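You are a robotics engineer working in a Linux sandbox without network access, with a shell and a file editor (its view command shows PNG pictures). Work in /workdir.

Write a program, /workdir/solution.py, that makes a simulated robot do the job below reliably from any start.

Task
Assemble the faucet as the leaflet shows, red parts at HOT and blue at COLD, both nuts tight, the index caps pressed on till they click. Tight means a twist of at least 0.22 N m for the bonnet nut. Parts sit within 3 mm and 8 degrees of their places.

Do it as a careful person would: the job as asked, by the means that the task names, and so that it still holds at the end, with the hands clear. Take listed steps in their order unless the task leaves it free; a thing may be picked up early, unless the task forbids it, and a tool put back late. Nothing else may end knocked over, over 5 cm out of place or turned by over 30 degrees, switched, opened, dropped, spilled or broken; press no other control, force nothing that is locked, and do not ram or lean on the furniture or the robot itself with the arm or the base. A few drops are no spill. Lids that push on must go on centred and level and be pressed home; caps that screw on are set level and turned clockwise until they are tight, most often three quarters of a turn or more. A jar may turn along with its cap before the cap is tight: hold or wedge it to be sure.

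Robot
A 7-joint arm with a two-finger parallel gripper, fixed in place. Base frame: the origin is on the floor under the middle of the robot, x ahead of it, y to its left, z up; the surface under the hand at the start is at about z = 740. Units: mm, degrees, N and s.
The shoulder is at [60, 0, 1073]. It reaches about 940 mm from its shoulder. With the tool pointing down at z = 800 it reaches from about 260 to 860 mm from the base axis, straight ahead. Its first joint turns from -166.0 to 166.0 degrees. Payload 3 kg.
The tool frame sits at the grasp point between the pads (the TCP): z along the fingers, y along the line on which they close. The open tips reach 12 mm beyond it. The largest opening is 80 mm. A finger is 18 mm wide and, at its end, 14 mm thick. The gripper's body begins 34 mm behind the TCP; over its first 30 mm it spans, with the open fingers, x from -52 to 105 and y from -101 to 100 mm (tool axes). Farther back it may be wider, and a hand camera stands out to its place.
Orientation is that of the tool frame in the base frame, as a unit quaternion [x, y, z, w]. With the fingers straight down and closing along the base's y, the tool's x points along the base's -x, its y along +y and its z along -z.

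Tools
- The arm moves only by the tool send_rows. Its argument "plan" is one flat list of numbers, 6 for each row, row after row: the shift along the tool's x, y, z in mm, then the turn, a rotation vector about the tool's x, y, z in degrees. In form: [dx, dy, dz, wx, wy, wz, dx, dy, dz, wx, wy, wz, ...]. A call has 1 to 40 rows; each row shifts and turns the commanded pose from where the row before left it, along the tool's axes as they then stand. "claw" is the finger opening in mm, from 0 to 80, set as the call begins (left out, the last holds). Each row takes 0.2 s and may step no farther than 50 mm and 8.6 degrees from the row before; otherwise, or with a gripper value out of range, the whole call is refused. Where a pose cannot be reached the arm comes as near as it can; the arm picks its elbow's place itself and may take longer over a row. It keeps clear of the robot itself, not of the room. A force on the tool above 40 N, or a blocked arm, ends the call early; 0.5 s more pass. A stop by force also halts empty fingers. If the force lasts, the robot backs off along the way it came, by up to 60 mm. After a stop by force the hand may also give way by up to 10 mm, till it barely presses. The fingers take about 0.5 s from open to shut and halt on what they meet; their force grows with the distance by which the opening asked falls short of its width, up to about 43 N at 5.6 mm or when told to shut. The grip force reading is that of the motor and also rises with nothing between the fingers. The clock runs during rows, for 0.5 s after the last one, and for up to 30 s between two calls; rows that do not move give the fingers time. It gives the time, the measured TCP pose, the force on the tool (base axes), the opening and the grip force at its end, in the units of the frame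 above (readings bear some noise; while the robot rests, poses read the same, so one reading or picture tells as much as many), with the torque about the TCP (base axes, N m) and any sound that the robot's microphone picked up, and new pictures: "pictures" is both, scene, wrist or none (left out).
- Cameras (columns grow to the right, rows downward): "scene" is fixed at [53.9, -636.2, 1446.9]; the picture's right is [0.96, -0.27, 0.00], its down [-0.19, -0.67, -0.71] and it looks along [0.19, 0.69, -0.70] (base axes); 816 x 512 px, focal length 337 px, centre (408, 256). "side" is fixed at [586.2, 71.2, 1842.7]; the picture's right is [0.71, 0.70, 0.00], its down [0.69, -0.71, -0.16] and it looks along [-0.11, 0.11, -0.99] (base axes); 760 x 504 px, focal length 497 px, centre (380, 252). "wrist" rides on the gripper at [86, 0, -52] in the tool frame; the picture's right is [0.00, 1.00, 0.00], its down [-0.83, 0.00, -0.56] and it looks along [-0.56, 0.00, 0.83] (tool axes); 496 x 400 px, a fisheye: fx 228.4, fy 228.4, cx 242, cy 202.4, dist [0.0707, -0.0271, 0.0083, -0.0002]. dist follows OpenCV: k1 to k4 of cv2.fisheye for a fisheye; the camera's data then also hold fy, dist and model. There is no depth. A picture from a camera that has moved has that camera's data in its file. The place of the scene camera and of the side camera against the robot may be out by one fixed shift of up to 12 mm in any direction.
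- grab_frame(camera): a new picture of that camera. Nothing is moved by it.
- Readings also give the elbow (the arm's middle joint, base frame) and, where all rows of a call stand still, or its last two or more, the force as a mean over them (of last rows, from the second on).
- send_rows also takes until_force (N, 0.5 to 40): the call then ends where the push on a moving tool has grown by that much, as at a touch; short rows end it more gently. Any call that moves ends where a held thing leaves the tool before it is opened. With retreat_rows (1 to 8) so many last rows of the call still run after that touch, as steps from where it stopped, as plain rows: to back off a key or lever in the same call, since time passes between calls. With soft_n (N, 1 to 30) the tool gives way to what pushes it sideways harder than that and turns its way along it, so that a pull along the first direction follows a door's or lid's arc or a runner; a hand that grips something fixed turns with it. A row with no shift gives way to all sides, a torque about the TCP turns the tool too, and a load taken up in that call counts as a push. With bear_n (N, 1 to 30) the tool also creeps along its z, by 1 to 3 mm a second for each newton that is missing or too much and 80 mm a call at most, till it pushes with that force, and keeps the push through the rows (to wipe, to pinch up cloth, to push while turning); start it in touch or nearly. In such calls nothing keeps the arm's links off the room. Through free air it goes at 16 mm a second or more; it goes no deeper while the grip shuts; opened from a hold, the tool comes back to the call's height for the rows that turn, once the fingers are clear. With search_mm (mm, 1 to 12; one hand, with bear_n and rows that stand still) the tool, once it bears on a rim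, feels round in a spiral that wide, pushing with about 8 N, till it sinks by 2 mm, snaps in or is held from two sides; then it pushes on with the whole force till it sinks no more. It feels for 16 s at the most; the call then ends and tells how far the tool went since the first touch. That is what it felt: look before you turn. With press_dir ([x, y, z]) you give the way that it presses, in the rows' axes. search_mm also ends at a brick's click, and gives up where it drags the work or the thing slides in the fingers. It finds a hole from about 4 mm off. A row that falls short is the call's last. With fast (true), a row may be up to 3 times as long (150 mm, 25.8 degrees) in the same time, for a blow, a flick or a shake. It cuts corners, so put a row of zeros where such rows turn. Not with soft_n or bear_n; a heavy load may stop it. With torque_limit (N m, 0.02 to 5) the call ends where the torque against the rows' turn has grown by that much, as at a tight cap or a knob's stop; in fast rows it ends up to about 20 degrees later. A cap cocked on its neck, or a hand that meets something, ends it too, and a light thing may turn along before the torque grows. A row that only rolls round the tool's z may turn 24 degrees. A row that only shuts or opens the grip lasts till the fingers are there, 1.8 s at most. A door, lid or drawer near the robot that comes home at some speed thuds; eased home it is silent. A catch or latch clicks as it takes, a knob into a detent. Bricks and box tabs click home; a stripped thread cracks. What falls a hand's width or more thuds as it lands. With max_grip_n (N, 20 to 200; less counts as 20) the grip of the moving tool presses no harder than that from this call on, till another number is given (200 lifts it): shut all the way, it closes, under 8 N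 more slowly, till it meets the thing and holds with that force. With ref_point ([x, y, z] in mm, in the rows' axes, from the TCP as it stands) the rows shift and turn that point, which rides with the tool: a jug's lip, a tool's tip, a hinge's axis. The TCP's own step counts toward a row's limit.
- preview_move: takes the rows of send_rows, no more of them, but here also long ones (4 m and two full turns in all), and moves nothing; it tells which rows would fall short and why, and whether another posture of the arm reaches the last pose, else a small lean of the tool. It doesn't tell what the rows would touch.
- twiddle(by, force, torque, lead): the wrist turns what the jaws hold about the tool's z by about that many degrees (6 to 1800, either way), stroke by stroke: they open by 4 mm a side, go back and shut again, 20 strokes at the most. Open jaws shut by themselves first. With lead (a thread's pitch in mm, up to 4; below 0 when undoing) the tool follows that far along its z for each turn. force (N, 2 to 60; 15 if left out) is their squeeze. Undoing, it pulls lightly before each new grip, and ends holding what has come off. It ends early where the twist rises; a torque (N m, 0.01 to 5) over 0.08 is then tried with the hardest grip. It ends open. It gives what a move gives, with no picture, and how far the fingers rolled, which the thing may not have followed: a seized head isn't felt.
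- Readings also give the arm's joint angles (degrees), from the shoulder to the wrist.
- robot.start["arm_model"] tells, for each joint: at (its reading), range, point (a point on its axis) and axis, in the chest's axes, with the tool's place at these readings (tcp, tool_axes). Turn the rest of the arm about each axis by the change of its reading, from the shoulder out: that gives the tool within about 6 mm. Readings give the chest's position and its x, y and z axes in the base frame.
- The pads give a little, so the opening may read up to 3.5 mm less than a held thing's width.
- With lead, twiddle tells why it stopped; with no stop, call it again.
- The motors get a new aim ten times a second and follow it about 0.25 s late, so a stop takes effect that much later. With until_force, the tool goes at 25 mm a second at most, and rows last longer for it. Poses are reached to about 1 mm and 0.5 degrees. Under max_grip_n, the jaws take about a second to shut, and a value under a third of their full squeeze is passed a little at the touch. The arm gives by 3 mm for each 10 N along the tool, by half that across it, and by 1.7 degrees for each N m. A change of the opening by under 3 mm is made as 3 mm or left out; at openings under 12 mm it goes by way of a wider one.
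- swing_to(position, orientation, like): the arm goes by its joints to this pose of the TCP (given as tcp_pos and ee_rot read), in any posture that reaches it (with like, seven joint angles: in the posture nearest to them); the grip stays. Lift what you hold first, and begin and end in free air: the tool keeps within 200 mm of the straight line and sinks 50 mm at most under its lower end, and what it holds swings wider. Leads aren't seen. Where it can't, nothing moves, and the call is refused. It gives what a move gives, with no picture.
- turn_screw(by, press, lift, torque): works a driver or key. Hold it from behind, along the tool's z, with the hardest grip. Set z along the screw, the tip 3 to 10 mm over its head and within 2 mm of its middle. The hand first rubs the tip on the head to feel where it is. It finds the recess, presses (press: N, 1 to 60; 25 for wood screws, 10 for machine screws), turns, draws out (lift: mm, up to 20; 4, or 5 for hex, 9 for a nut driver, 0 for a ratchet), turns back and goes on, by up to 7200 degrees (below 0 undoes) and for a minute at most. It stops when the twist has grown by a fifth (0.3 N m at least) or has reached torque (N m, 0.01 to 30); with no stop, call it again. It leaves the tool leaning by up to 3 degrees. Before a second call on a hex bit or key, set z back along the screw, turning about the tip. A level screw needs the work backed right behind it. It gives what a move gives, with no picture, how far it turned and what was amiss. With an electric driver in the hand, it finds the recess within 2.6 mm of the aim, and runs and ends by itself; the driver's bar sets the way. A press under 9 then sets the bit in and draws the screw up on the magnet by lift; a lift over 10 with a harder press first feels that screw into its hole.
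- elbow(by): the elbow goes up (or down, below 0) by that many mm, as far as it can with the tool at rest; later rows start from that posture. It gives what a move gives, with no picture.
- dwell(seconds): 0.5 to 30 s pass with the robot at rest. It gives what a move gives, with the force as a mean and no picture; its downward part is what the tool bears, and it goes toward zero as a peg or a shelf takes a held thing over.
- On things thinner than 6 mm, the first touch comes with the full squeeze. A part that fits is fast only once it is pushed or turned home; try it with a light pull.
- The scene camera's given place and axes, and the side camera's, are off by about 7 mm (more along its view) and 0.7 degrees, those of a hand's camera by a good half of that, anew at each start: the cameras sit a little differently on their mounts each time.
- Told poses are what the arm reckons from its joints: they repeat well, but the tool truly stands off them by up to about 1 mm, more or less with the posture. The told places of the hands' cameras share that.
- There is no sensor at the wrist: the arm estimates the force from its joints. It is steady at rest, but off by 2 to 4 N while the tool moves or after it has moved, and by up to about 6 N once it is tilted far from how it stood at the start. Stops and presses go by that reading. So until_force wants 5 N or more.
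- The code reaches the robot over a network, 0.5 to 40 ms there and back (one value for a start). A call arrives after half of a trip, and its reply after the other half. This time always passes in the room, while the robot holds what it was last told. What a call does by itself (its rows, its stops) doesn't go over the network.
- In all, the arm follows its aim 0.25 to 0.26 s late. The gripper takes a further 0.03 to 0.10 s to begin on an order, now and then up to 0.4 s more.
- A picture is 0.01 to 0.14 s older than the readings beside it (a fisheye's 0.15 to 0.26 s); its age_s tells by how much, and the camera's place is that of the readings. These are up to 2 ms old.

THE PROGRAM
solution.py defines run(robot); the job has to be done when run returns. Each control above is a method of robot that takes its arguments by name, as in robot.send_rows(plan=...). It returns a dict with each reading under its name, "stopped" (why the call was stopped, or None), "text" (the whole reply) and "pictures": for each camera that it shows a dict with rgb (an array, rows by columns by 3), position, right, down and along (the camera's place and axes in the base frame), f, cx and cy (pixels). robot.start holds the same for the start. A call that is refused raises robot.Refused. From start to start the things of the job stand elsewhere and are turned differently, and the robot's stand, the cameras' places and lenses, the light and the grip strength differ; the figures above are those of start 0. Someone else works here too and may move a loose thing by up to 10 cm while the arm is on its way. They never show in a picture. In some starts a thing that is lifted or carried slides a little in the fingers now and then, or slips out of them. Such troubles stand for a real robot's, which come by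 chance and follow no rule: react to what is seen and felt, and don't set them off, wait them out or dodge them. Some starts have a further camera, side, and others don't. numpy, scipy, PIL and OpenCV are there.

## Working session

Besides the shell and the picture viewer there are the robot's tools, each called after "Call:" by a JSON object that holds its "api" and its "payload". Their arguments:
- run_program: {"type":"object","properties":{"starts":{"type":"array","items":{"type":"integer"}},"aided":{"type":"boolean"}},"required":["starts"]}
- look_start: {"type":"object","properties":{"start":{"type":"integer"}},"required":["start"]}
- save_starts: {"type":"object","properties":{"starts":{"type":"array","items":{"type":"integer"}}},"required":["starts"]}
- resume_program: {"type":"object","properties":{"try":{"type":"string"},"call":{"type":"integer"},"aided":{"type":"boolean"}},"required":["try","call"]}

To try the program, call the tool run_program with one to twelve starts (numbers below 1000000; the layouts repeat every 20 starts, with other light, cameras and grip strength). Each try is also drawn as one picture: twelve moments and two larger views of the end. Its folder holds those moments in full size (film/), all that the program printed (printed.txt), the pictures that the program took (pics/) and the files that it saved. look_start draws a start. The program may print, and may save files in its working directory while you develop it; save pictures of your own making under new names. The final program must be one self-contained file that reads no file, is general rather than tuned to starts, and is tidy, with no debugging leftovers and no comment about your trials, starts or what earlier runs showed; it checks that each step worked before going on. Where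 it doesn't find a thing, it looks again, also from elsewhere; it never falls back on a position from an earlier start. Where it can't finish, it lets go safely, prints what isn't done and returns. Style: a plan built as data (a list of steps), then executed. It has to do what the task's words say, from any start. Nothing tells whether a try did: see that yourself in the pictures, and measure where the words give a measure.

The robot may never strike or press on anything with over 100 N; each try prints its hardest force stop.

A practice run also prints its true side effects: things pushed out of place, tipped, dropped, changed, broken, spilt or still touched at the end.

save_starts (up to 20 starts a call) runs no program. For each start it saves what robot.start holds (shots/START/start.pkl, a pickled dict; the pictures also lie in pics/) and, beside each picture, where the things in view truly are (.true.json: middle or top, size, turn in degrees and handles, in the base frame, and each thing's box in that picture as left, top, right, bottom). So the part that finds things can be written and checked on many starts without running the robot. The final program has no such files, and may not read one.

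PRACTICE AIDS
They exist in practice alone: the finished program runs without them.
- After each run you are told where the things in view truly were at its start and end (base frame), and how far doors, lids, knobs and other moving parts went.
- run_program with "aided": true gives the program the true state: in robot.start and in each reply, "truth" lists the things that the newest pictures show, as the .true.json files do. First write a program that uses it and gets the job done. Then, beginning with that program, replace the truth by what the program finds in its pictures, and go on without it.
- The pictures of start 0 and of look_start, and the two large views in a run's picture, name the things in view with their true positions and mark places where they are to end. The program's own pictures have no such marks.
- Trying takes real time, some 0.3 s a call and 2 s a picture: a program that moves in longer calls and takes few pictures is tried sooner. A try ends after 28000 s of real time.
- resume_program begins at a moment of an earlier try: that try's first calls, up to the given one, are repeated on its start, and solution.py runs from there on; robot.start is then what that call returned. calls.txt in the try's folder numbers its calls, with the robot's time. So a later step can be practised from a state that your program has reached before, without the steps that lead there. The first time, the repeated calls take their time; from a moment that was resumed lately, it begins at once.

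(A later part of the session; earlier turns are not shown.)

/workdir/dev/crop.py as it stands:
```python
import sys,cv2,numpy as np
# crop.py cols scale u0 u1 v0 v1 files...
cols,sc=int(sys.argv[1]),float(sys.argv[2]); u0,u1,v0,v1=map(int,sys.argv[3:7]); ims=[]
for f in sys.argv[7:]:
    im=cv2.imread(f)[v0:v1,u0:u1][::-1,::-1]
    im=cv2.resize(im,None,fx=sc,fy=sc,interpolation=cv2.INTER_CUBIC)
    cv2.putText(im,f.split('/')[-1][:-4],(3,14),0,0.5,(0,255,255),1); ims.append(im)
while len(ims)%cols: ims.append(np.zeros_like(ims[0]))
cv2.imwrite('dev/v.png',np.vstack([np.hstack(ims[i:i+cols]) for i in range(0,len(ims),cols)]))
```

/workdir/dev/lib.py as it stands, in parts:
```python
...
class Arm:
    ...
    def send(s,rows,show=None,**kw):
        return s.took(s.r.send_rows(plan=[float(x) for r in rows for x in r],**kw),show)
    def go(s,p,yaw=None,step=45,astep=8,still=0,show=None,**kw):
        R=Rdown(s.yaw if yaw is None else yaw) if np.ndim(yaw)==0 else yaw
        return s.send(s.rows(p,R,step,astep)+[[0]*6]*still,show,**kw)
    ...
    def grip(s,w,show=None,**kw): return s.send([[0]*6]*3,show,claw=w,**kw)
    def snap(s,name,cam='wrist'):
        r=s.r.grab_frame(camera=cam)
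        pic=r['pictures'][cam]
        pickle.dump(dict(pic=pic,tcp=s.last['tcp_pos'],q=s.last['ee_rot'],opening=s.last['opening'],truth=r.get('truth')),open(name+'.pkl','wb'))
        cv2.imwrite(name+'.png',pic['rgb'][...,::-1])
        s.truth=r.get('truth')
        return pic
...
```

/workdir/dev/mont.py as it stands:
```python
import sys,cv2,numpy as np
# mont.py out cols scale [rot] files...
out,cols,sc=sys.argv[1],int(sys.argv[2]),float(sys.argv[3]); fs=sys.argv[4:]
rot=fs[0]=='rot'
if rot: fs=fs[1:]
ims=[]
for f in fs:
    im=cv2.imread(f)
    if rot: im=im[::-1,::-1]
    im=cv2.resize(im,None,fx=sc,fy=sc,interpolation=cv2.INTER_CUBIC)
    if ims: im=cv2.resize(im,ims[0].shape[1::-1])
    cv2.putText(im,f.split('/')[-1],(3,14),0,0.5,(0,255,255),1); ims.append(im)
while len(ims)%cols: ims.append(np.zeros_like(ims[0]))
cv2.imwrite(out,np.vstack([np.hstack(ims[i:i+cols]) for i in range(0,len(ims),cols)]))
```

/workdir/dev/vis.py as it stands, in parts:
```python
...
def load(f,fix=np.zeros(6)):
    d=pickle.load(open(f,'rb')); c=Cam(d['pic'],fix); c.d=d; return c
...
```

```bash
cd /workdir; head -29 runs/012_start10/printed.txt | cut -c1-170
```

```text
 271.3 [590.9  87.  889.8] F [-2.6, 0.0, 0.2] T [-0.02, -0.26, -0.2] o 50.0 0.2 yaw -0.6 taken
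[85.9, 77.0, -88.0, 123.5, 80.5, 81.1, -36.2]
regrip 276.7 [590.   89.5 819.1] F [-0.03, -0.26, 0.38] T [0.0, -0.13, 0.0] o 36.1 27.7 yaw 100.3 
[83.1, 74.2, -77.3, 122.9, 83.1, 70.8, -137.2]
97.3 0.18 36.1 [(36.0, [795.0, 815.0])]
94.1 0.0 36.1 [(33.0, [795.0, 815.0])]
91.1 0.02 36.1 [(30.0, [795.0, 815.0])]
88.1 0.04 36.1 [(27.0, [795.0, 815.0])]
85.1 0.08 36.1 [(24.0, [795.0, 815.0])]
82.4 0.13 36.1 [(22.0, [795.0, 815.0])]
79.3 -0.01 36.1 [(19.0, [795.0, 815.0])]
76.4 0.18 36.1 [(16.0, [795.0, 815.0])]
73.5 0.13 36.1 [(13.0, [795.0, 815.0])]
70.3 0.14 36.1 [(13.0, [795.0, 815.0])]
67.4 -0.04 35.9 [(13.0, [795.0, 815.0])]
64.3 0.08 35.8 [(13.0, [795.0, 815.0])]
61.2 -0.01 35.4 [(13.0, [795.0, 815.0])]
58.4 0.05 35.1 [(13.0, [795.0, 815.0])]
55.8 0.36 35.1 [(11.0, [795.0, 815.0])]
52.8 0.27 35.1 [(8.0, [795.0, 815.0])]
lim 0.3 turned 20.4 False 0.11 36.1 [(5.0, [795.0, 815.0])] []
lim 0.4 turned 19.7 False 0.22 35.8 [(4.0, [795.0, 815.0])] []
lim 0.5 turned 20.8 False 0.02 35.3 [(4.0, [795.0, 815.0])] []
lim 0.6 turned 19.5 False 0.2 36.1 [(3.0, [795.0, 815.0])] []
lim 0.8 turned 19.5 False 0.33 35.6 [(3.0, [795.0, 815.0])] []
lim 1.0 turned 21.0 False 0.02 35.5 [(3.0, [795.0, 815.0])] []
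lim 1.2 turned 19.3 False 0.09 36.1 [(2.0, [795.0, 815.0])] []
open 313.3 [590.   89.5 819.2] F [-0.45, -0.56, 0.41] T [0.08, -0.09, -0.04] o 50.0 0.1 yaw -87.7 
 316.8 [589.5  86.8 890.3] F [-0.4, -0.5, 0.7] T [0.04, -0.03, -0.11] o 50.0 0.0 yaw -156.5 out of reach, approached as far as the arm can: row 10 (row 10: joint 2, 7 at 
```

```bash
cd /workdir; cat > dev/e9.py <<'E'
def run(robot):
    a=Arm(robot)
    tx,ty=590.2,191
    def tell():
        a.snap('x'); return [ (t['yaw'],t['foot_top_z']) for t in a.truth if 'nut' in t['name'] and t['centre'][2]>780 and t['centre'][1]>140]
    def raw(rows,**kw):
        r=robot.send_rows(plan=[float(x) for q in rows for x in q],**kw); a.last=r; a.p=np.array(r['tcp_pos']); a.R=Rot.from_quat(r['ee_rot']).as_matrix(); return r
    print(a.last['joint angles'])
    for z in (822,818):
        a.go([tx,ty,850],60,claw=50); a.go([tx,ty,z],60); a.grip(0); a.snap(f'g{z}')
        out=[]
        for j in range(8):
            r=raw([[0,0,-1,0,0,0]]); out.append((r['tcp_pos'][2],r['ft_force'][2]))
        print('pull',out)
        a.grip(50)
    for y0 in (90,85,80,75,70,65):
      for turn in (5,10):
        a.go([tx,ty,818.5],y0); r=a.grip(0); t0=r['wrist_torque'][2]; o0=r['opening']
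        r=raw([[0,0,0,0,0,turn/2]]*2); t1=r['wrist_torque'][2]; o1=r['opening']
        r=raw([[0]*6]*5); t2=r['wrist_torque'][2]
        r=a.grip(50); print(y0,turn,o0,o1,'T',t0,t1,t2,'open',r['wrist_torque'][2],'twist %.2f'%(t1-r['wrist_torque'][2]),tell())
    a.go([tx,ty,847],60); a.grip(0); out=[]
    a.grip(50)
    a.go([tx,ty,890],0); print(a.last['joint angles'])
E
cat dev/lib.py dev/e9.py > solution.py
```

```text
(no output)
```

Call:
{"api": "resume_program", "payload": {"try": "runs/010_start10", "call": 145, "aided": true}}

```text
start 10: the program ran to its end; ended at 271 s after 102 calls; force stops 0; side effects: none; picture: runs/013_start10/film.png
truly, at the start (base frame, mm): red valve cartridge middle [473.0, 426.0, 772.0], turned 69.0 degrees; chrome collar middle [660.0, 302.0, 753.0], turned 103.0 degrees; acrylic knob middle [426.0, 70.0, 757.0], turned -27.0 degrees; blue valve cartridge middle [691.0, 160.0, 772.0], turned -9.0 degrees; chrome collar middle [443.0, 520.0, 753.0], turned 97.0 degrees; acrylic knob middle [662.0, -10.0, 757.0], turned -78.0 degrees; lift rod middle [617.0, -199.0, 790.0], turned -55.0 degrees; bonnet nut middle [688.0, 486.0, 750.0], turned 23.0 degrees; red index cap middle [487.0, -61.0, 747.0], turned -23.0 degrees; bonnet nut middle [631.0, 412.0, 750.0], turned -54.0 degrees; blue index cap middle [555.0, -59.0, 747.0], turned 163.0 degrees
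truly, at the end (base frame, mm): red valve cartridge middle [590.0, 191.0, 819.0], turned 78.0 degrees; chrome collar middle [660.0, 302.0, 753.0], turned 103.0 degrees; acrylic knob middle [426.0, 70.0, 757.0], turned -27.0 degrees; blue valve cartridge middle [590.0, 89.0, 819.0], turned -9.0 degrees; chrome collar middle [443.0, 520.0, 753.0], turned 97.0 degrees; acrylic knob middle [662.0, -10.0, 757.0], turned -78.0 degrees; lift rod middle [617.0, -199.0, 790.0], turned -55.0 degrees; bonnet nut middle [688.0, 486.0, 750.0], turned 23.0 degrees; red index cap middle [487.0, -61.0, 747.0], turned -23.0 degrees; bonnet nut middle [590.0, 191.0, 805.0], turned -72.0 degrees; blue index cap middle [555.0, -59.0, 747.0], turned 163.0 degrees; leaflet middle [852.0, 86.0, 873.0], turned -81.0 degrees; rod block middle [615.0, -199.0, 755.0], turned -55.0 degrees
 168.9 [590.8 191.1 890.2] F [0.0, -0.6, 1.6] T [0.12, 0.05, 0.08] o 49.6 0.0 yaw 0.1 taken
[24.1, 17.8, -4.3, 124.2, 2.0, 38.2, 18.4]
pull [(822.0, -0.1), (822.0, -2.2), (822.0, -4.7), (822.0, -6.8), (822.0, -8.9), (822.3, -10.5), (823.5, -10.2), (824.6, -13.2)]
pull [(817.8, -2.9), (817.8, -5.7), (817.8, -9.2), (817.8, -12.0), (817.8, -15.2), (817.8, -18.2), (817.9, -21.2), (818.0, -23.7)]
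90 5 7.3 7.3 T 0.16 0.09 0.06 open 0.04 twist 0.05 [(-71.0, [795.0, 815.0])]
90 10 35.5 36.2 T 0.12 0.19 -0.07 open -0.03 twist 0.22 [(-71.0, [795.0, 815.0])]
85 5 35.9 36.1 T 0.0 0.32 0.14 open 0.06 twist 0.26 [(-71.0, [795.0, 815.0])]
85 10 35.9 36.1 T 0.12 0.27 0.08 open 0.14 twist 0.13 [(-71.0, [795.0, 815.0])]
80 5 36.1 36.1 T 0.17 0.16 0.04 open -0.04 twist 0.20 [(-71.0, [795.0, 815.0])]
80 10 36.1 35.8 T 0.09 -0.05 -0.23 open -0.07 twist 0.02 [(-71.0, [795.0, 815.0])]
75 5 36.0 35.8 T 0.01 -0.01 -0.22 open -0.08 twist 0.07 [(-71.0, [795.0, 815.0])]
75 10 36.0 35.2 T -0.06 -0.09 -0.19 open 0.0 twist -0.09 [(-71.0, [795.0, 815.0])]
70 5 35.6 35.1 T -0.17 -0.03 -0.2 open 0.12 twist -0.15 [(-71.0, [795.0, 815.0])]
70 10 35.6 35.4 T -0.31 0.39 0.39 open 0.05 twist 0.34 [(-71.0, [795.0, 815.0])]
65 5 35.1 35.4 T -0.05 0.34 0.31 open -0.08 twist 0.42 [(-71.0, [795.0, 815.0])]
65 10 35.1 35.8 T -0.13 0.22 0.09 open -0.11 twist 0.33 [(-72.0, [795.0, 815.0])]
[21.9, 17.6, -2.1, 124.5, 1.1, 37.6, 19.4]
```

```bash
cd /workdir; cat > dev/e10.py <<'E'
def run(robot):
    a=Arm(robot)
    tx,ty=590.2,191
    def tell(n,tag):
        a.snap(n.split()[-1]+'_'+tag); print('   ',tag,[ (t['centre'],t['yaw'],t['tilt'],t['foot_top_z']) for t in a.truth if n in t['name'] and t['centre'][2]>780])
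    for n,(x,y),yaw,gz,up,end,w in (('collar',(443,520),30,768,895,812,70),('knob',(662,-10),-20,766,900,830,70),('red index cap',(487,-61),0,756,900,840,40)):
        a.go([a.p[0],a.p[1],900]); a.go([x,y,900],yaw,claw=w); a.go([x,y,800],yaw); a.go([x,y,gz],yaw,step=10)
        a.grip(0,'grip'); a.go([x,y,up],yaw); a.go([tx,ty,up],0); a.go([tx,ty,up-10],0); tell(n,'over')
        a.go([tx,ty,end],0,step=4,until_force=6,show='ins'); tell(n,'in')
        a.grip(w,'open'); a.go([tx,ty,up],0); tell(n,'done')
    a.grip(0); a.go([tx,ty,850],0,step=2,until_force=5,show='touch')
    for k in range(10):
        a.send([[0,0,1,0,0,0]],'press')
    a.go([tx,ty,900],0); a.go([tx,ty,900],0); a.grip(40); tell('red index cap','pressed'); tell('knob','pressed')
    x,y=617,-199
    a.go([x,y,900],0); a.go([x,y,829],0,step=15); a.grip(0,'grip'); a.snap('rod_grip'); a.go([x,y,900],0); tell('rod','lift')
    a.go([609.6,140.2,900],0); a.go([609.6,140.2,882],0); tell('rod','over')
    a.go([609.6,140.2,840],0,step=4,until_force=6,show='ins'); tell('rod','in')
    a.grip(30); a.go([609.6,140.2,920],0); tell('rod','done')
E
cat dev/lib.py dev/e10.py > solution.py; tail -1 runs/013_start10/calls.txt
```

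```text
247 271.2 s send_rows
```

Call:
{"api": "resume_program", "payload": {"try": "runs/013_start10", "call": 247, "aided": true}}

```text
start 10: the program ran to its end; ended at 351 s after 73 calls; force stops 0; side effects: none; picture: runs/014_start10/film.png
truly, at the start (base frame, mm): red valve cartridge middle [473.0, 426.0, 772.0], turned 69.0 degrees; chrome collar middle [660.0, 302.0, 753.0], turned 103.0 degrees; acrylic knob middle [426.0, 70.0, 757.0], turned -27.0 degrees; blue valve cartridge middle [691.0, 160.0, 772.0], turned -9.0 degrees; chrome collar middle [443.0, 520.0, 753.0], turned 97.0 degrees; acrylic knob middle [662.0, -10.0, 757.0], turned -78.0 degrees; lift rod middle [617.0, -199.0, 790.0], turned -55.0 degrees; bonnet nut middle [688.0, 486.0, 750.0], turned 23.0 degrees; red index cap middle [487.0, -61.0, 747.0], turned -23.0 degrees; bonnet nut middle [631.0, 412.0, 750.0], turned -54.0 degrees; blue index cap middle [555.0, -59.0, 747.0], turned 163.0 degrees
truly, at the end (base frame, mm): chrome collar middle [660.0, 302.0, 753.0], turned 103.0 degrees; acrylic knob middle [426.0, 70.0, 757.0], turned -27.0 degrees; blue valve cartridge middle [590.0, 89.0, 819.0], turned -9.0 degrees; chrome collar middle [590.0, 191.0, 800.0], turned 77.0 degrees; acrylic knob middle [590.0, 191.0, 832.0], turned -62.0 degrees; lift rod middle [611.0, 141.0, 810.0], turned -55.0 degrees; bonnet nut middle [688.0, 486.0, 750.0], turned 23.0 degrees; red index cap middle [590.0, 191.0, 852.0], turned -23.0 degrees; blue index cap middle [555.0, -59.0, 747.0], turned 163.0 degrees; leaflet middle [852.0, 86.0, 873.0], turned -81.0 degrees; rod block middle [615.0, -199.0, 755.0], turned -55.0 degrees
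9 756.9] F [0.25, -0.56, -0.28] T [0.06, 0.04, 0.05] o 18.4 27.8 yaw -0.1 
    over [([591.0, 191.0, 881.0], -23.0, 0, [873.0, 888.0])]
ins 317.9 [590.3 191.  862.3] F [0.2, -0.6, 0.0] T [0.14, 0.02, -0.08] o 18.4 28.0 yaw 0.1 stopped in row 9: the force on the tool changed by as much as was asked; the commanded pose now lies on the row's line, as far along as the tool got
    in [([590.0, 191.0, 853.0], -23.0, 1, [845.0, 861.0])]
open 319.2 [590.3 191.  862.4] F [-0.01, -0.62, -0.66] T [0.15, 0.03, -0.08] o 40.4 0.0 yaw 0.1 
    done [([590.0, 191.0, 853.0], -23.0, 0, [846.0, 861.0])]
touch 325.0 [590.2 190.6 872.9] F [-0.2, -1.0, -0.4] T [0.09, 0.0, 0.09] o 0.0 20.3 yaw 0.1 stopped in row 16: the force on the tool changed by as much as was asked; the commanded pose now lies on the row's line, as far along as the tool got
press 325.7 [590.3 190.6 872.9] F [-0.5, -1.1, 1.5] T [0.08, 0.01, 0.09] o 0.0 19.7 yaw 0.1 
press 326.4 [590.3 190.6 872.8] F [-1.3, -1.5, 3.7] T [0.07, 0.02, 0.09] o 0.0 19.9 yaw 0.1 
press 327.2 [590.3 190.6 872.8] F [-2.0, -1.8, 5.9] T [0.07, 0.02, 0.09] o 0.0 19.7 yaw 0.1 
press 327.9 [590.3 190.6 872.7] F [-3.0, -2.1, 8.0] T [0.07, 0.05, 0.09] o 0.0 19.8 yaw 0.1 
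press 328.6 [590.3 190.6 872.7] F [-3.7, -2.3, 10.2] T [0.07, 0.08, 0.09] o 0.0 20.2 yaw 0.1 
press 329.4 [590.4 190.6 872.6] F [-4.5, -2.6, 12.2] T [0.06, 0.08, 0.08] o 0.0 20.0 yaw 0.1 
press 330.1 [590.4 190.6 872.6] F [-5.4, -2.9, 14.4] T [0.06, 0.11, 0.09] o 0.0 19.9 yaw 0.1 
press 330.8 [590.4 190.7 871.7] F [-6.7, -3.2, 15.1] T [0.16, 0.19, 0.16] o 0.0 19.9 yaw 0.1 heard: snap
press 331.5 [590.4 190.7 871.7] F [-6.3, -3.3, 16.6] T [0.19, 0.19, 0.15] o 0.0 20.7 yaw 0.1 
press 332.2 [590.4 190.7 871.7] F [-7.1, -3.4, 18.6] T [0.14, 0.21, 0.15] o 0.0 19.7 yaw 0.1 
    pressed [([590.0, 191.0, 852.0], -23.0, 0, [844.0, 859.0])]
    pressed [([591.0, 191.0, 832.0], -62.0, 0, [815.0, 849.0])]
grip 340.4 [ 617.  -199.1  829.5] F [-1.66, -0.86, -0.09] T [-0.04, -0.09, -0.08] o 13.1 27.8 yaw -0.3 
    lift [([617.0, -199.0, 861.0], -55.0, 3, [815.0, 907.0])]
    over [([610.0, 141.0, 844.0], -55.0, 2, [798.0, 890.0])]
ins 348.4 [609.5 140.8 849.5] F [-1.3, 0.3, 2.1] T [0.07, -0.36, -0.01] o 13.1 28.6 yaw -0.1 stopped in row 10: the force on the tool changed by as much as was asked; the commanded pose now lies on the row's line, as far along as the tool got
    in [([610.0, 141.0, 810.0], -55.0, 2, [765.0, 856.0])]
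    done [([611.0, 141.0, 810.0], -55.0, 4, [764.0, 857.0])]
```

```bash
cd /workdir; D=$(ls -d runs/* | tail -1); head -22 $D/printed.txt | cut -c1-130;  python3 dev/crop.py 6 1.8 162 322 120 350 $D/{collar,knob,cap,rod}_{over,in,done}.png
```

```text
grip 277.8 [443.3 520.3 768.1] F [0.5, -2.07, 0.42] T [0.1, 0.08, -0.11] o 44.3 27.9 yaw 29.5 
    over [([589.0, 191.0, 870.0], 77.0, 0, [857.0, 883.0])]
ins 286.7 [589.7 191.2 816.8] F [-0.9, -0.8, 0.7] T [0.01, -0.05, -0.04] o 43.6 26.0 yaw 0.1 stopped in row 19: the force on the t
    in [([589.0, 191.0, 802.0], 77.0, 0, [789.0, 815.0])]
open 288.1 [589.7 191.2 816.8] F [-0.69, -0.65, 0.0] T [0.02, -0.04, -0.02] o 69.6 0.0 yaw 0.1 
    done [([590.0, 191.0, 800.0], 77.0, 0, [787.0, 813.0])]
grip 295.1 [661.5  -9.8 765.5] F [-1.09, -1.12, 0.33] T [0.1, -0.08, -0.01] o 50.9 28.3 yaw -20.0 
    over [([591.0, 191.0, 881.0], -62.0, 0, [864.0, 899.0])]
ins 302.2 [590.2 190.9 840.4] F [-0.3, -1.9, 1.9] T [0.23, 0.08, 0.04] o 50.6 27.3 yaw -0.2 stopped in row 16: the force on the to
    in [([591.0, 191.0, 832.0], -62.0, 0, [815.0, 849.0])]
open 303.6 [590.2 190.9 840.4] F [0.36, -1.71, 0.94] T [0.23, 0.12, 0.04] o 69.6 0.1 yaw -0.2 
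    done [([591.0, 191.0, 832.0], -62.0, 0, [815.0, 849.0])]
grip 311.3 [486.5 -60.9 756.9] F [0.25, -0.56, -0.28] T [0.06, 0.04, 0.05] o 18.4 27.8 yaw -0.1 
    over [([591.0, 191.0, 881.0], -23.0, 0, [873.0, 888.0])]
ins 317.9 [590.3 191.  862.3] F [0.2, -0.6, 0.0] T [0.14, 0.02, -0.08] o 18.4 28.0 yaw 0.1 stopped in row 9: the force on the tool
    in [([590.0, 191.0, 853.0], -23.0, 1, [845.0, 861.0])]
open 319.2 [590.3 191.  862.4] F [-0.01, -0.62, -0.66] T [0.15, 0.03, -0.08] o 40.4 0.0 yaw 0.1 
    done [([590.0, 191.0, 853.0], -23.0, 0, [846.0, 861.0])]
touch 325.0 [590.2 190.6 872.9] F [-0.2, -1.0, -0.4] T [0.09, 0.0, 0.09] o 0.0 20.3 yaw 0.1 stopped in row 16: the force on the to
press 325.7 [590.3 190.6 872.9] F [-0.5, -1.1, 1.5] T [0.08, 0.01, 0.09] o 0.0 19.7 yaw 0.1 
press 326.4 [590.3 190.6 872.8] F [-1.3, -1.5, 3.7] T [0.07, 0.02, 0.09] o 0.0 19.9 yaw 0.1 
press 327.2 [590.3 190.6 872.8] F [-2.0, -1.8, 5.9] T [0.07, 0.02, 0.09] o 0.0 19.7 yaw 0.1 
```

View /workdir/dev/v.png

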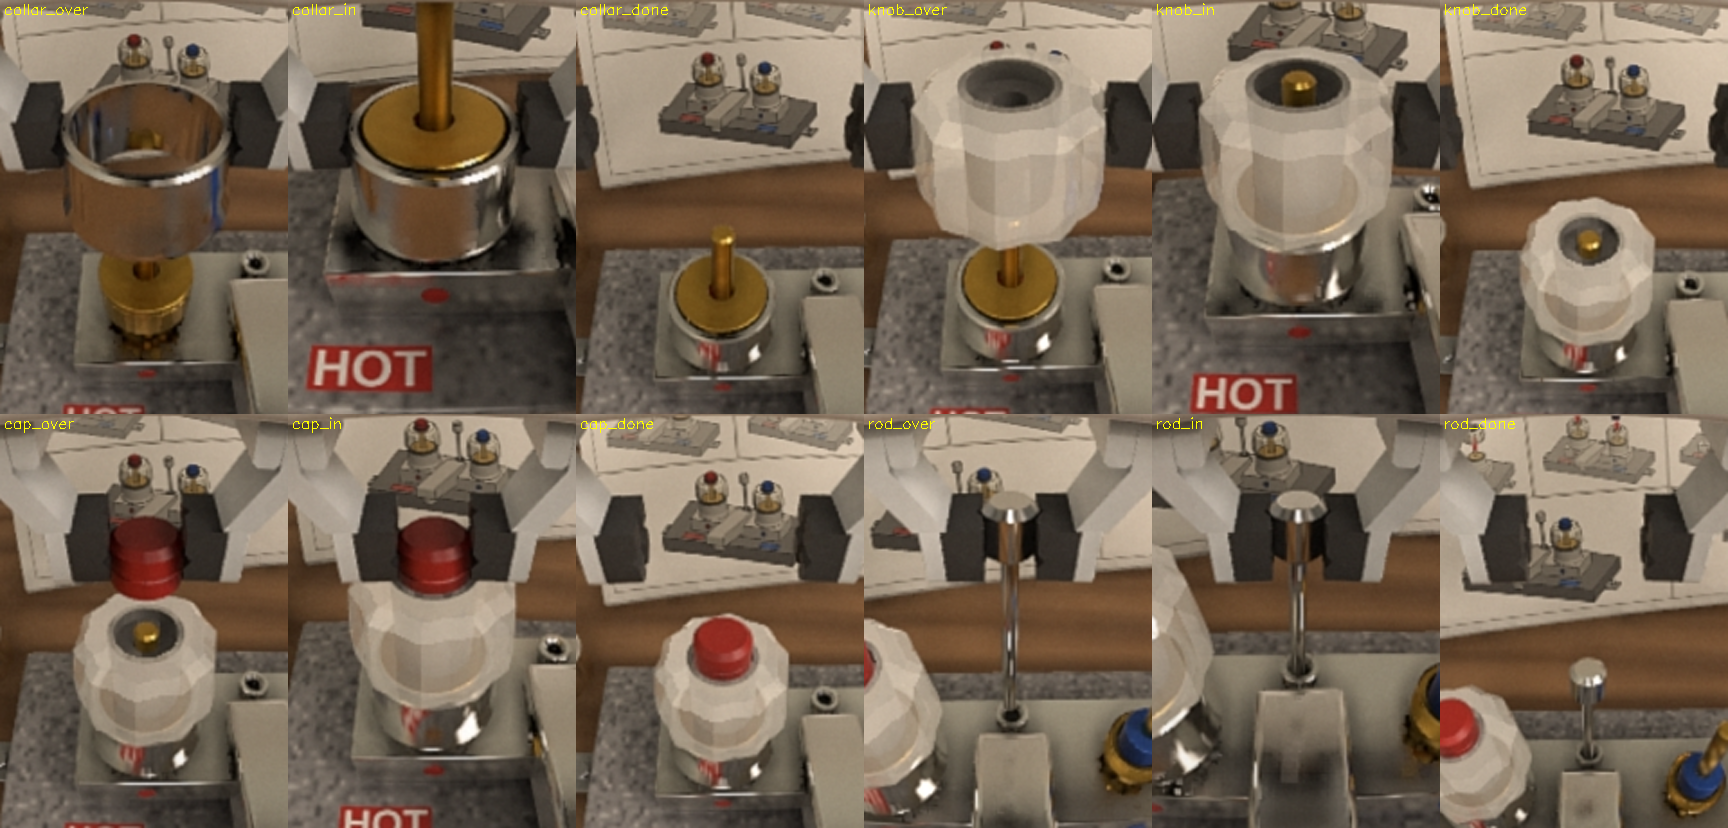

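```bash
cd /workdir; ls -ld --time-style=full-iso runs/* | awk '{print $7,$9}' | tail -9; cat > dev/truth.py <<'E'
import json,glob,numpy as np
def truth(s):
    th={}
    for f in glob.glob(f'/workdir/shots/{s%20}/pics/*.true.json'):
        for t in json.load(open(f))['things']: th[(t['name'],tuple(t['centre']))]=t
    return [th[k] for k in sorted(th)]
E
python3 - <<'E'
import sys; sys.path.insert(0,'dev')
from truth import *
for s in range(20):
    T=[t for t in truth(s) if t['name'] not in('leaflet','rod block')]
    r=[np.hypot(t['centre'][0]-60,t['centre'][1]) for t in T]
    P=np.array([t['centre'][:2] for t in T]); d=np.linalg.norm(P[:,None]-P,axis=2)+np.eye(len(P))*1e3
    i,j=np.unravel_index(d.argmin(),d.shape)
    print(s,len(T),'min r %.0f'%min(r),'far:',[(t['name'].split()[-1],int(x)) for t,x in zip(T,r) if x>775],'closest',T[i]['name'],T[j]['name'],int(d.min()))
E
```

```text
20:50:23.446004651 runs/006_start10
20:52:15.510010008 runs/007_start10
20:53:26.934013423 runs/008_start10
20:55:26.698019148 runs/009_start10
20:57:52.386026113 runs/010_start10
21:01:47.210037339 runs/011_start10
21:05:04.774046784 runs/012_start10
21:07:22.010053345 runs/013_start10
21:09:50.866060461 runs/014_start10
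0 11 min r 406 far: [('nut', 840)] closest blue index cap red index cap 56
1 11 min r 350 far: [('knob', 808)] closest blue valve cartridge red valve cartridge 40
2 11 min r 397 far: [('nut', 822)] closest blue index cap chrome collar 67
3 11 min r 509 far: [('nut', 821), ('nut', 877)] closest lift rod red index cap 81
4 11 min r 529 far: [('cartridge', 889)] closest chrome collar red valve cartridge 81
5 11 min r 358 far: [] closest acrylic knob red index cap 81
6 11 min r 479 far: [('cartridge', 814), ('nut', 815), ('nut', 815)] closest acrylic knob red index cap 59
7 11 min r 478 far: [('cartridge', 817)] closest blue valve cartridge chrome collar 83
8 11 min r 391 far: [] closest bonnet nut bonnet nut 82
9 11 min r 389 far: [] closest blue valve cartridge bonnet nut 61
10 11 min r 373 far: [('nut', 794)] closest blue index cap red index cap 68
11 11 min r 416 far: [] closest blue index cap red index cap 84
12 11 min r 469 far: [] closest bonnet nut bonnet nut 79
13 11 min r 537 far: [('knob', 795), ('nut', 781)] closest blue valve cartridge bonnet nut 72
14 11 min r 381 far: [] closest blue index cap red index cap 61
15 11 min r 392 far: [] closest bonnet nut red valve cartridge 62
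16 11 min r 360 far: [] closest blue index cap lift rod 74
17 11 min r 384 far: [('nut', 825), ('cartridge', 818)] closest chrome collar chrome collar 78
18 11 min r 499 far: [('cartridge', 878), ('nut', 790), ('collar', 832), ('cartridge', 791)] closest acrylic knob blue index cap 62
19 11 min r 434 far: [('nut', 783), ('cartridge', 784)] closest blue index cap lift rod 68
```

```bash
cd /workdir
python3 - <<'E'
import pickle,numpy as np,cv2,sys
sys.path.insert(0,'dev')
from truth import *
print({(t['name'],tuple(t['size'])) for s in range(20) for t in truth(s)})
for s in range(20):
    p=pickle.load(open(f'shots/{s}/start.pkl','rb'))['pictures']['wrist']
    im=cv2.GaussianBlur(p['rgb'].astype(np.float32),(0,0),1); L=np.log(im+8); a=L[...,0]-L[...,1]; b=L[...,2]-L[...,1]
    m=(a-b>.45)&(im[...,0]>50); m[290:]=0
    h=(slice(375,395),slice(170,310))
    n=p['rgb'][h].astype(float); 
    print(s,'wood %.2f %.2f sd %.2f %.2f L %.0f frac %.2f'%(np.median(a[m]),np.median(b[m]),a[m].std(),b[m].std(),np.median(im[...,1][m]),m.mean()),'hand %.2f %.2f L %.0f'%(a[h].mean(),b[h].mean(),im[h][...,1].mean()),'noise %.1f'%(n-im[h]).std())
E
```

```text
{('bonnet nut', (37.0, 37.0, 20.0)), ('red index cap', (20.0, 20.0, 15.0)), ('leaflet', (420.0, 193.0, 265.0)), ('rod block', (50.0, 50.0, 30.0)), ('acrylic knob', (52.0, 49.0, 34.0)), ('blue valve cartridge', (19.0, 19.0, 64.0)), ('red valve cartridge', (19.0, 19.0, 64.0)), ('lift rod', (14.0, 14.0, 91.0)), ('blue index cap', (20.0, 20.0, 15.0)), ('chrome collar', (49.0, 49.0, 26.0))}
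0 wood 0.21 -0.31 sd 0.04 0.06 L 88 frac 0.39 hand -0.03 -0.02 L 135 noise 0.8
1 wood 0.29 -0.36 sd 0.04 0.07 L 87 frac 0.41 hand 0.03 -0.06 L 159 noise 1.8
2 wood 0.20 -0.27 sd 0.04 0.06 L 98 frac 0.18 hand -0.05 -0.01 L 145 noise 0.6
3 wood 0.27 -0.36 sd 0.04 0.05 L 82 frac 0.27 hand 0.03 -0.10 L 131 noise 3.7
4 wood 0.30 -0.40 sd 0.05 0.06 L 105 frac 0.23 hand 0.05 -0.12 L 174 noise 0.7
5 wood 0.28 -0.37 sd 0.03 0.05 L 102 frac 0.28 hand 0.05 -0.11 L 128 noise 2.0
6 wood 0.34 -0.44 sd 0.06 0.06 L 88 frac 0.23 hand 0.09 -0.16 L 120 noise 1.5
7 wood 0.29 -0.43 sd 0.05 0.08 L 93 frac 0.26 hand 0.04 -0.13 L 137 noise 1.7
8 wood 0.33 -0.36 sd 0.04 0.08 L 89 frac 0.34 hand 0.11 -0.12 L 121 noise 0.7
9 wood 0.29 -0.34 sd 0.05 0.06 L 91 frac 0.37 hand 0.06 -0.10 L 179 noise 1.4
10 wood 0.33 -0.39 sd 0.05 0.07 L 81 frac 0.43 hand 0.07 -0.10 L 144 noise 0.8
11 wood 0.30 -0.39 sd 0.04 0.07 L 93 frac 0.37 hand 0.07 -0.12 L 149 noise 12.1
12 wood 0.27 -0.38 sd 0.03 0.02 L 80 frac 0.26 hand 0.02 -0.09 L 128 noise 3.3
13 wood 0.33 -0.40 sd 0.04 0.06 L 83 frac 0.30 hand 0.09 -0.14 L 136 noise 7.0
14 wood 0.33 -0.40 sd 0.04 0.07 L 103 frac 0.21 hand 0.09 -0.13 L 158 noise 4.8
15 wood 0.29 -0.32 sd 0.05 0.07 L 79 frac 0.42 hand 0.05 -0.03 L 124 noise 1.7
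16 wood 0.30 -0.39 sd 0.04 0.07 L 73 frac 0.35 hand 0.07 -0.12 L 109 noise 4.9
17 wood 0.25 -0.32 sd 0.03 0.08 L 99 frac 0.31 hand 0.04 -0.09 L 164 noise 3.2
18 wood 0.29 -0.35 sd 0.03 0.06 L 89 frac 0.18 hand 0.05 -0.09 L 137 noise 2.7
19 wood 0.31 -0.43 sd 0.05 0.07 L 80 frac 0.34 hand 0.06 -0.17 L 119 noise 1.2
```

```bash
cd /workdir; mkdir -p dev/src; cat > dev/src/a_head.py <<'E'
"""Assemble a two-handle faucet from the loose parts on the table, as its leaflet shows.

The wrist camera finds the faucet, calibrates its own mount on the granite slab and maps
the table. PLAN then lists the parts in the leaflet's order. Each one is measured from
close by, gripped, watched in the hand, fitted by feel and checked in its place.
Units: mm, degrees, N and N m, in the robot's base frame.
"""
from dataclasses import dataclass, field

import cv2
import numpy as np
from scipy.optimize import least_squares
from scipy.spatial.transform import Rotation

TABLE = 740.0
UP = np.array([0.0, 0.0, 1.0])

# The faucet's own frame has x towards the leaflet, and y along the two valve necks.
SLAB_TOP, SLAB_HALF = TABLE + 25, (60.0, 120.0)
DECK_TOP, DECK_HALF = TABLE + 47, (28.0, 83.0)
NECK_TOP, NECK_Y = TABLE + 59.5, 51.0
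LABEL_X, LABEL_Y = -46.0, 70.5
ROD_HOLE_X = 19.3


class Failed(Exception):
    """A step could not be done."""


def turn(axis, degrees):
    return Rotation.from_euler(axis, degrees, degrees=True).as_matrix()


def wrap(degrees):
    return (degrees + 180.0) % 360.0 - 180.0


def bearing(vector):
    return float(np.degrees(np.arctan2(vector[1], vector[0])))


def at_height(point, z):
    return np.array([point[0], point[1], z], float)


def unit(vector):
    return vector / (np.linalg.norm(vector, axis=-1, keepdims=True) + 1e-9)


def ramp(value, low, high):
    """0 at `low`, 1 at `high`, and level beyond them."""
    return np.clip((value - low) / (high - low), 0.0, 1.0)


def circle(radius, z=0.0, count=24):
    angle = (np.arange(count) + 0.5) * 2 * np.pi / count
    return np.stack([radius * np.cos(angle), radius * np.sin(angle), np.full(count, float(z))], 1)


@dataclass
class Pose:
    p: np.ndarray
    R: np.ndarray = field(default_factory=lambda: np.eye(3))

    def __matmul__(self, other):
        return Pose(self.p + self.R @ other.p, self.R @ other.R)

    def inverse(self):
        return Pose(-self.R.T @ self.p, self.R.T)

    def out(self, points):
        """Points of this frame, in the frame around it."""
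        return np.asarray(points, float) @ self.R.T + self.p

    def into(self, points):
        return (np.asarray(points, float) - self.p) @ self.R

    def shifted(self, shift):
        return Pose(self.p + shift, self.R)

    def at_z(self, z):
        return Pose(at_height(self.p, z), self.R)

    @property
    def tilt(self):
        return float(np.degrees(np.arccos(np.clip(self.R[2, 2], -1, 1))))


def hand_axes(yaw, lean=0.0):
    """Fingers down, the camera looking along `yaw`; a lean swings the camera's side up."""
    return turn("z", yaw) @ turn("y", lean) @ np.diag([-1.0, 1.0, -1.0])


def hand_yaw(axes):
    return bearing([axes[1, 1], -axes[0, 1]])


E
cat > dev/src/b_view.py <<'E'
# ---------------------------------------------------------------- pictures

CAMERA_AT = np.array([86.0, 0.0, -52.0])
CAMERA_AXES = Rotation.from_matrix([[0, -0.827, -0.562], [1, 0, 0], [0, -0.562, 0.827]]).as_matrix()


class View:
    """A wrist picture with the pose from which it was taken."""

    def __init__(self, picture, opening, mount, wood=None):
        self.focal = np.array([picture["f"], picture.get("fy", picture["f"])])
        self.centre = np.array([picture["cx"], picture["cy"]])
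        self.dist = np.array(picture["dist"], float)
        axes = np.array([picture["right"], picture["down"], picture["along"]]).T
        self.told = Pose(np.array(picture["position"], float), Rotation.from_matrix(axes).as_matrix())
        self.tool = self.told @ Pose(CAMERA_AT, CAMERA_AXES).inverse()
        self.set_mount(mount)
        self.rgb = np.asarray(picture["rgb"])[..., :3].astype(np.float32)
        log = np.log(cv2.GaussianBlur(self.rgb, (0, 0), 0.9) + 8)
        tint = log[..., [0, 2]] - log[..., [1]]
        self.clear = self.clear_of_hand(opening)
        if wood is None:
            warm = (tint[..., 0] - tint[..., 1] > 0.4) & (self.clear > 0)
            wood = np.median(tint[warm], 0) if warm.sum() > 2000 else np.array([0.3, -0.37])
        self.wood = wood
        self.colour = np.dstack([tint - wood, log.mean(2)]).astype(np.float32)

    def set_mount(self, mount):
        """Correct the told camera pose by a shift and a turn in the camera's axes."""
        self.camera = self.told @ Pose(mount[:3], Rotation.from_rotvec(mount[3:], degrees=True).as_matrix())

    def stretch(self, angle):
        return 1 + angle ** 2 * np.polyval(self.dist[::-1], angle ** 2)

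    def project(self, points):
        q = self.camera.into(points)
        radius = np.hypot(q[..., 0], q[..., 1]) + 1e-9
        angle = np.minimum(np.arctan2(radius, q[..., 2]), 1.7)
        return self.centre + self.focal * q[..., :2] * (angle * self.stretch(angle) / radius)[..., None]

    def ray(self, pixels):
        d = (np.asarray(pixels, float) - self.centre) / self.focal
        radius = np.hypot(d[..., 0], d[..., 1]) + 1e-9
        angle = radius
        for _ in range(8):
            angle = radius / self.stretch(angle)
        return np.concatenate([d * (np.sin(angle) / radius)[..., None], np.cos(angle)[..., None]], -1) @ self.camera.R.T

    def on_plane(self, pixels, z):
        ray = self.ray(pixels)
        return self.camera.p + ray * ((z - self.camera.p[2]) / np.minimum(ray[..., 2], -1e-3))[..., None]

    def clear_of_hand(self, opening):
        """1 where the picture shows the room, 0 at the hand and outside the lens's circle."""
        mask = np.zeros(self.rgb.shape[:2], np.uint8)
        cv2.circle(mask, tuple(int(c) for c in self.centre), int(1.13 * self.focal[0]), 1, -1)
        edge = self.project(self.tool.out([[30, y, -32] for y in range(-100, 101, 10)]))
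        body = np.vstack([edge, [[2000, edge[-1, 1]], [2000, 2000], [-2000, 2000], [-2000, edge[0, 1]]]])
        cv2.fillPoly(mask, [body.astype(np.int32)], 0)
        for side in (-1, 1):
            corners = [[x, side * (opening / 2 + y), z] for x in (-10, 10) for y, z in
                       ((0, 12), (14, 12), (0, -36), (27, -22), (27, -36))]
            hull = cv2.convexHull(self.project(self.tool.out(corners)).astype(np.int32))
            cv2.fillConvexPoly(mask, hull, 0)
        return mask.astype(np.float32)

    @staticmethod
    def sample(image, pixels):
        """The image at an array of pixels of any shape."""
        flat = np.asarray(pixels, np.float32).reshape(-1, 2)
        grid = np.resize(flat, (len(flat) // 1024 + 1, 1024, 2))
        values = cv2.remap(image, grid, None, cv2.INTER_LINEAR)
        return values.reshape(-1, *image.shape[2:])[:len(flat)].reshape(pixels.shape[:-1] + image.shape[2:])

    def shade(self, name):
        """How much each pixel looks like the named material, from 0 to 1."""
        red, blue, _ = np.moveaxis(self.colour, 2, 0)
        if name == "red":
            return ramp(red, 0.15, 0.4) * ramp(blue, -0.15, 0.05)
        if name == "blue":
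            return ramp(blue - red, 0.9, 1.3)
        if name == "brass":
            return ramp(-blue - 0.5 * red, 0.18, 0.4)
        grey = ramp(blue - red, 0.22, 0.4) * ramp(blue - red, 1.0, 0.8)
        return grey if name == "grey" else ramp(np.hypot(red, blue), 0.28, 0.14)


def plane_grid(frame, half, step):
    """Points on a frame's xy plane; rows run along its x, columns along its y."""
    x, y = np.meshgrid(*(np.arange(-h, h + step / 2, step) for h in half), indexing="ij")
    return frame.out(np.stack([x, y, np.zeros_like(x)], -1))


def peaks(score, spacing, least):
    """The local maxima of a score map, best first."""
    score = score.astype(np.float32)
    top = (score >= cv2.dilate(score, np.ones((spacing, spacing), np.uint8))) & (score > least)
    found = []
    for cell in sorted(map(tuple, np.argwhere(top)), key=lambda c: -score[c]):
        if all(max(abs(cell[0] - c[0]), abs(cell[1] - c[1])) > spacing // 2 for c in found):
            found.append(cell)
    return found


E
cat > dev/src/c_faucet.py <<'E'
# ---------------------------------------------------------------- the faucet

def spot_faucet(view):
    """The slab's frame and the side of HOT (+1 left, -1 right) from its two labels, or None."""
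    grid = plane_grid(Pose(at_height(view.camera.p, SLAB_TOP)), (800, 800), 4)
    pixels = view.project(grid)
    shades = {name: view.shade(name) * view.clear for name in ("red", "blue", "grey", "wood")}
    spots = []
    for name in ("red", "blue"):
        score = cv2.GaussianBlur(view.sample(shades[name], pixels), (0, 0), 2.0)
        spots.append([grid[cell] for cell in peaks(score, 7, 0.06)[:12]])
    local = plane_grid(Pose(np.zeros(3)), (84, 150), 6).reshape(-1, 3)
    margin = np.max(np.abs(local[:, :2]) - SLAB_HALF, 1)
    best, best_score = None, 1.15
    for red in spots[0]:
        for blue in spots[1]:
            if abs(np.linalg.norm(red - blue) - 2 * LABEL_Y) > 16:
                continue
            for hot in (1, -1):
                axes = turn("z", bearing(red - blue) - 90 * hot)
                frame = Pose((red + blue) / 2 - axes[:, 0] * LABEL_X, axes)
                pixels = view.project(frame.out(local))
                seen = view.sample(view.clear, pixels) > 0.5
                inside, around = seen & (margin < -4), seen & (margin > 14)
                if inside.sum() < 0.7 * (margin < -4).sum() or around.sum() < 0.5 * (margin > 14).sum():
                    continue
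                score = sum(view.sample(shades[name], pixels[zone]).mean()
                            for name, zone in (("grey", inside), ("wood", around)))
                if score > best_score:
                    best, best_score = (frame, hot), score
    return best


E
cat > dev/off.py <<'E'
"offline helpers"
import sys,glob,json,pickle,os
sys.path.insert(0,'/workdir/dev')
from truth import truth
exec(''.join(open(f).read() for f in sorted(glob.glob('/workdir/dev/src/*.py'))))
np.set_printoptions(suppress=True,precision=2,linewidth=200)
def getpic(f):
    d=json.load(open(f[:-4]+'.json')); d['rgb']=cv2.imread(f)[...,::-1].copy(); return d
E
cat > dev/t1.py <<'E'
from off import *
import time
for s in range(20):
    d=pickle.load(open(f'shots/{s}/start.pkl','rb'))
    t=time.time(); v=View(d['pictures']['wrist'],80,np.zeros(6)); r=spot_faucet(v)
    if r is None: print(s,None); continue
    f,h=r
    P=f.into([t['centre'] for t in truth(s) if t['name']!='leaflet'])
    lf=[(f.into(t['centre']).round(),wrap(t['yaw']+90-bearing(f.R[:,0]))) for t in truth(s) if t['name']=='leaflet']
    print(s,f.p.round(),'yaw %.0f'%bearing(f.R[:,0]),h,'r %.0f az %.0f'%(np.hypot(f.p[0]-60,f.p[1]),bearing(f.p-[60,0,0])),'x %.0f..%.0f y %.0f..%.0f'%(P[:,0].min(),P[:,0].max(),P[:,1].min(),P[:,1].max()),lf,'%.1fs'%(time.time()-t))
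E
python3 dev/t1.py
```

```text
0 None
1 None
2 None
3 None
4 None
5 None
6 None
7 [566. 330. 765.] yaw 45 1 r 604 az 33 x -150..217 y -358..264 [] 0.0s
8 [353. 481. 765.] yaw 46 1 r 563 az 59 x -197..58 y -355..319 [(array([267.,  30., 108.]), 2.7811247648686788)] 0.0s
9 [349. 477. 765.] yaw 46 1 r 558 az 59 x -172..97 y -366..295 [] 0.0s
10 [584. 138. 765.] yaw 0 1 r 542 az 15 x -158..107 y -337..382 [] 0.0s
11 [639.  86. 765.] yaw 2 1 r 585 az 8 x -191..87 y -386..384 [] 0.0s
12 None
13 None
14 None
15 [638. 136. 765.] yaw 2 1 r 593 az 13 x -210..83 y -424..362 [] 0.0s
16 [587. 132. 765.] yaw 2 1 r 544 az 14 x -171..102 y -303..362 [] 0.0s
17 [319. 508. 765.] yaw 46 1 r 570 az 63 x -183..152 y -305..375 [(array([285., -38., 108.]), 8.726969979943249)] 0.0s
18 None
19 [322. 582. 765.] yaw 46 1 r 638 az 66 x -177..120 y -297..357 [] 0.0s
```

```bash
cd /workdir; cat > dev/t2.py <<'E'
from off import *
rows=[]
for s in (0,1,5):
    d=pickle.load(open(f'shots/{s}/start.pkl','rb'))
    v=View(d['pictures']['wrist'],80,np.zeros(6))
    a=np.dstack([v.shade('blue'),v.shade('brass'),v.shade('red')])*255
    b=np.dstack([v.shade('grey'),v.shade('wood')*.6,1-v.clear])*255
    rows.append(np.hstack([v.rgb[...,::-1],a,b])[:330])
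cv2.imwrite('dev/v.png',np.vstack(rows))
E
python3 dev/t2.py
```

```text
[ WARN:0@0.373] global loadsave.cpp:1063 imwrite_ Unsupported depth image for selected encoder is fallbacked to CV_8U.
```

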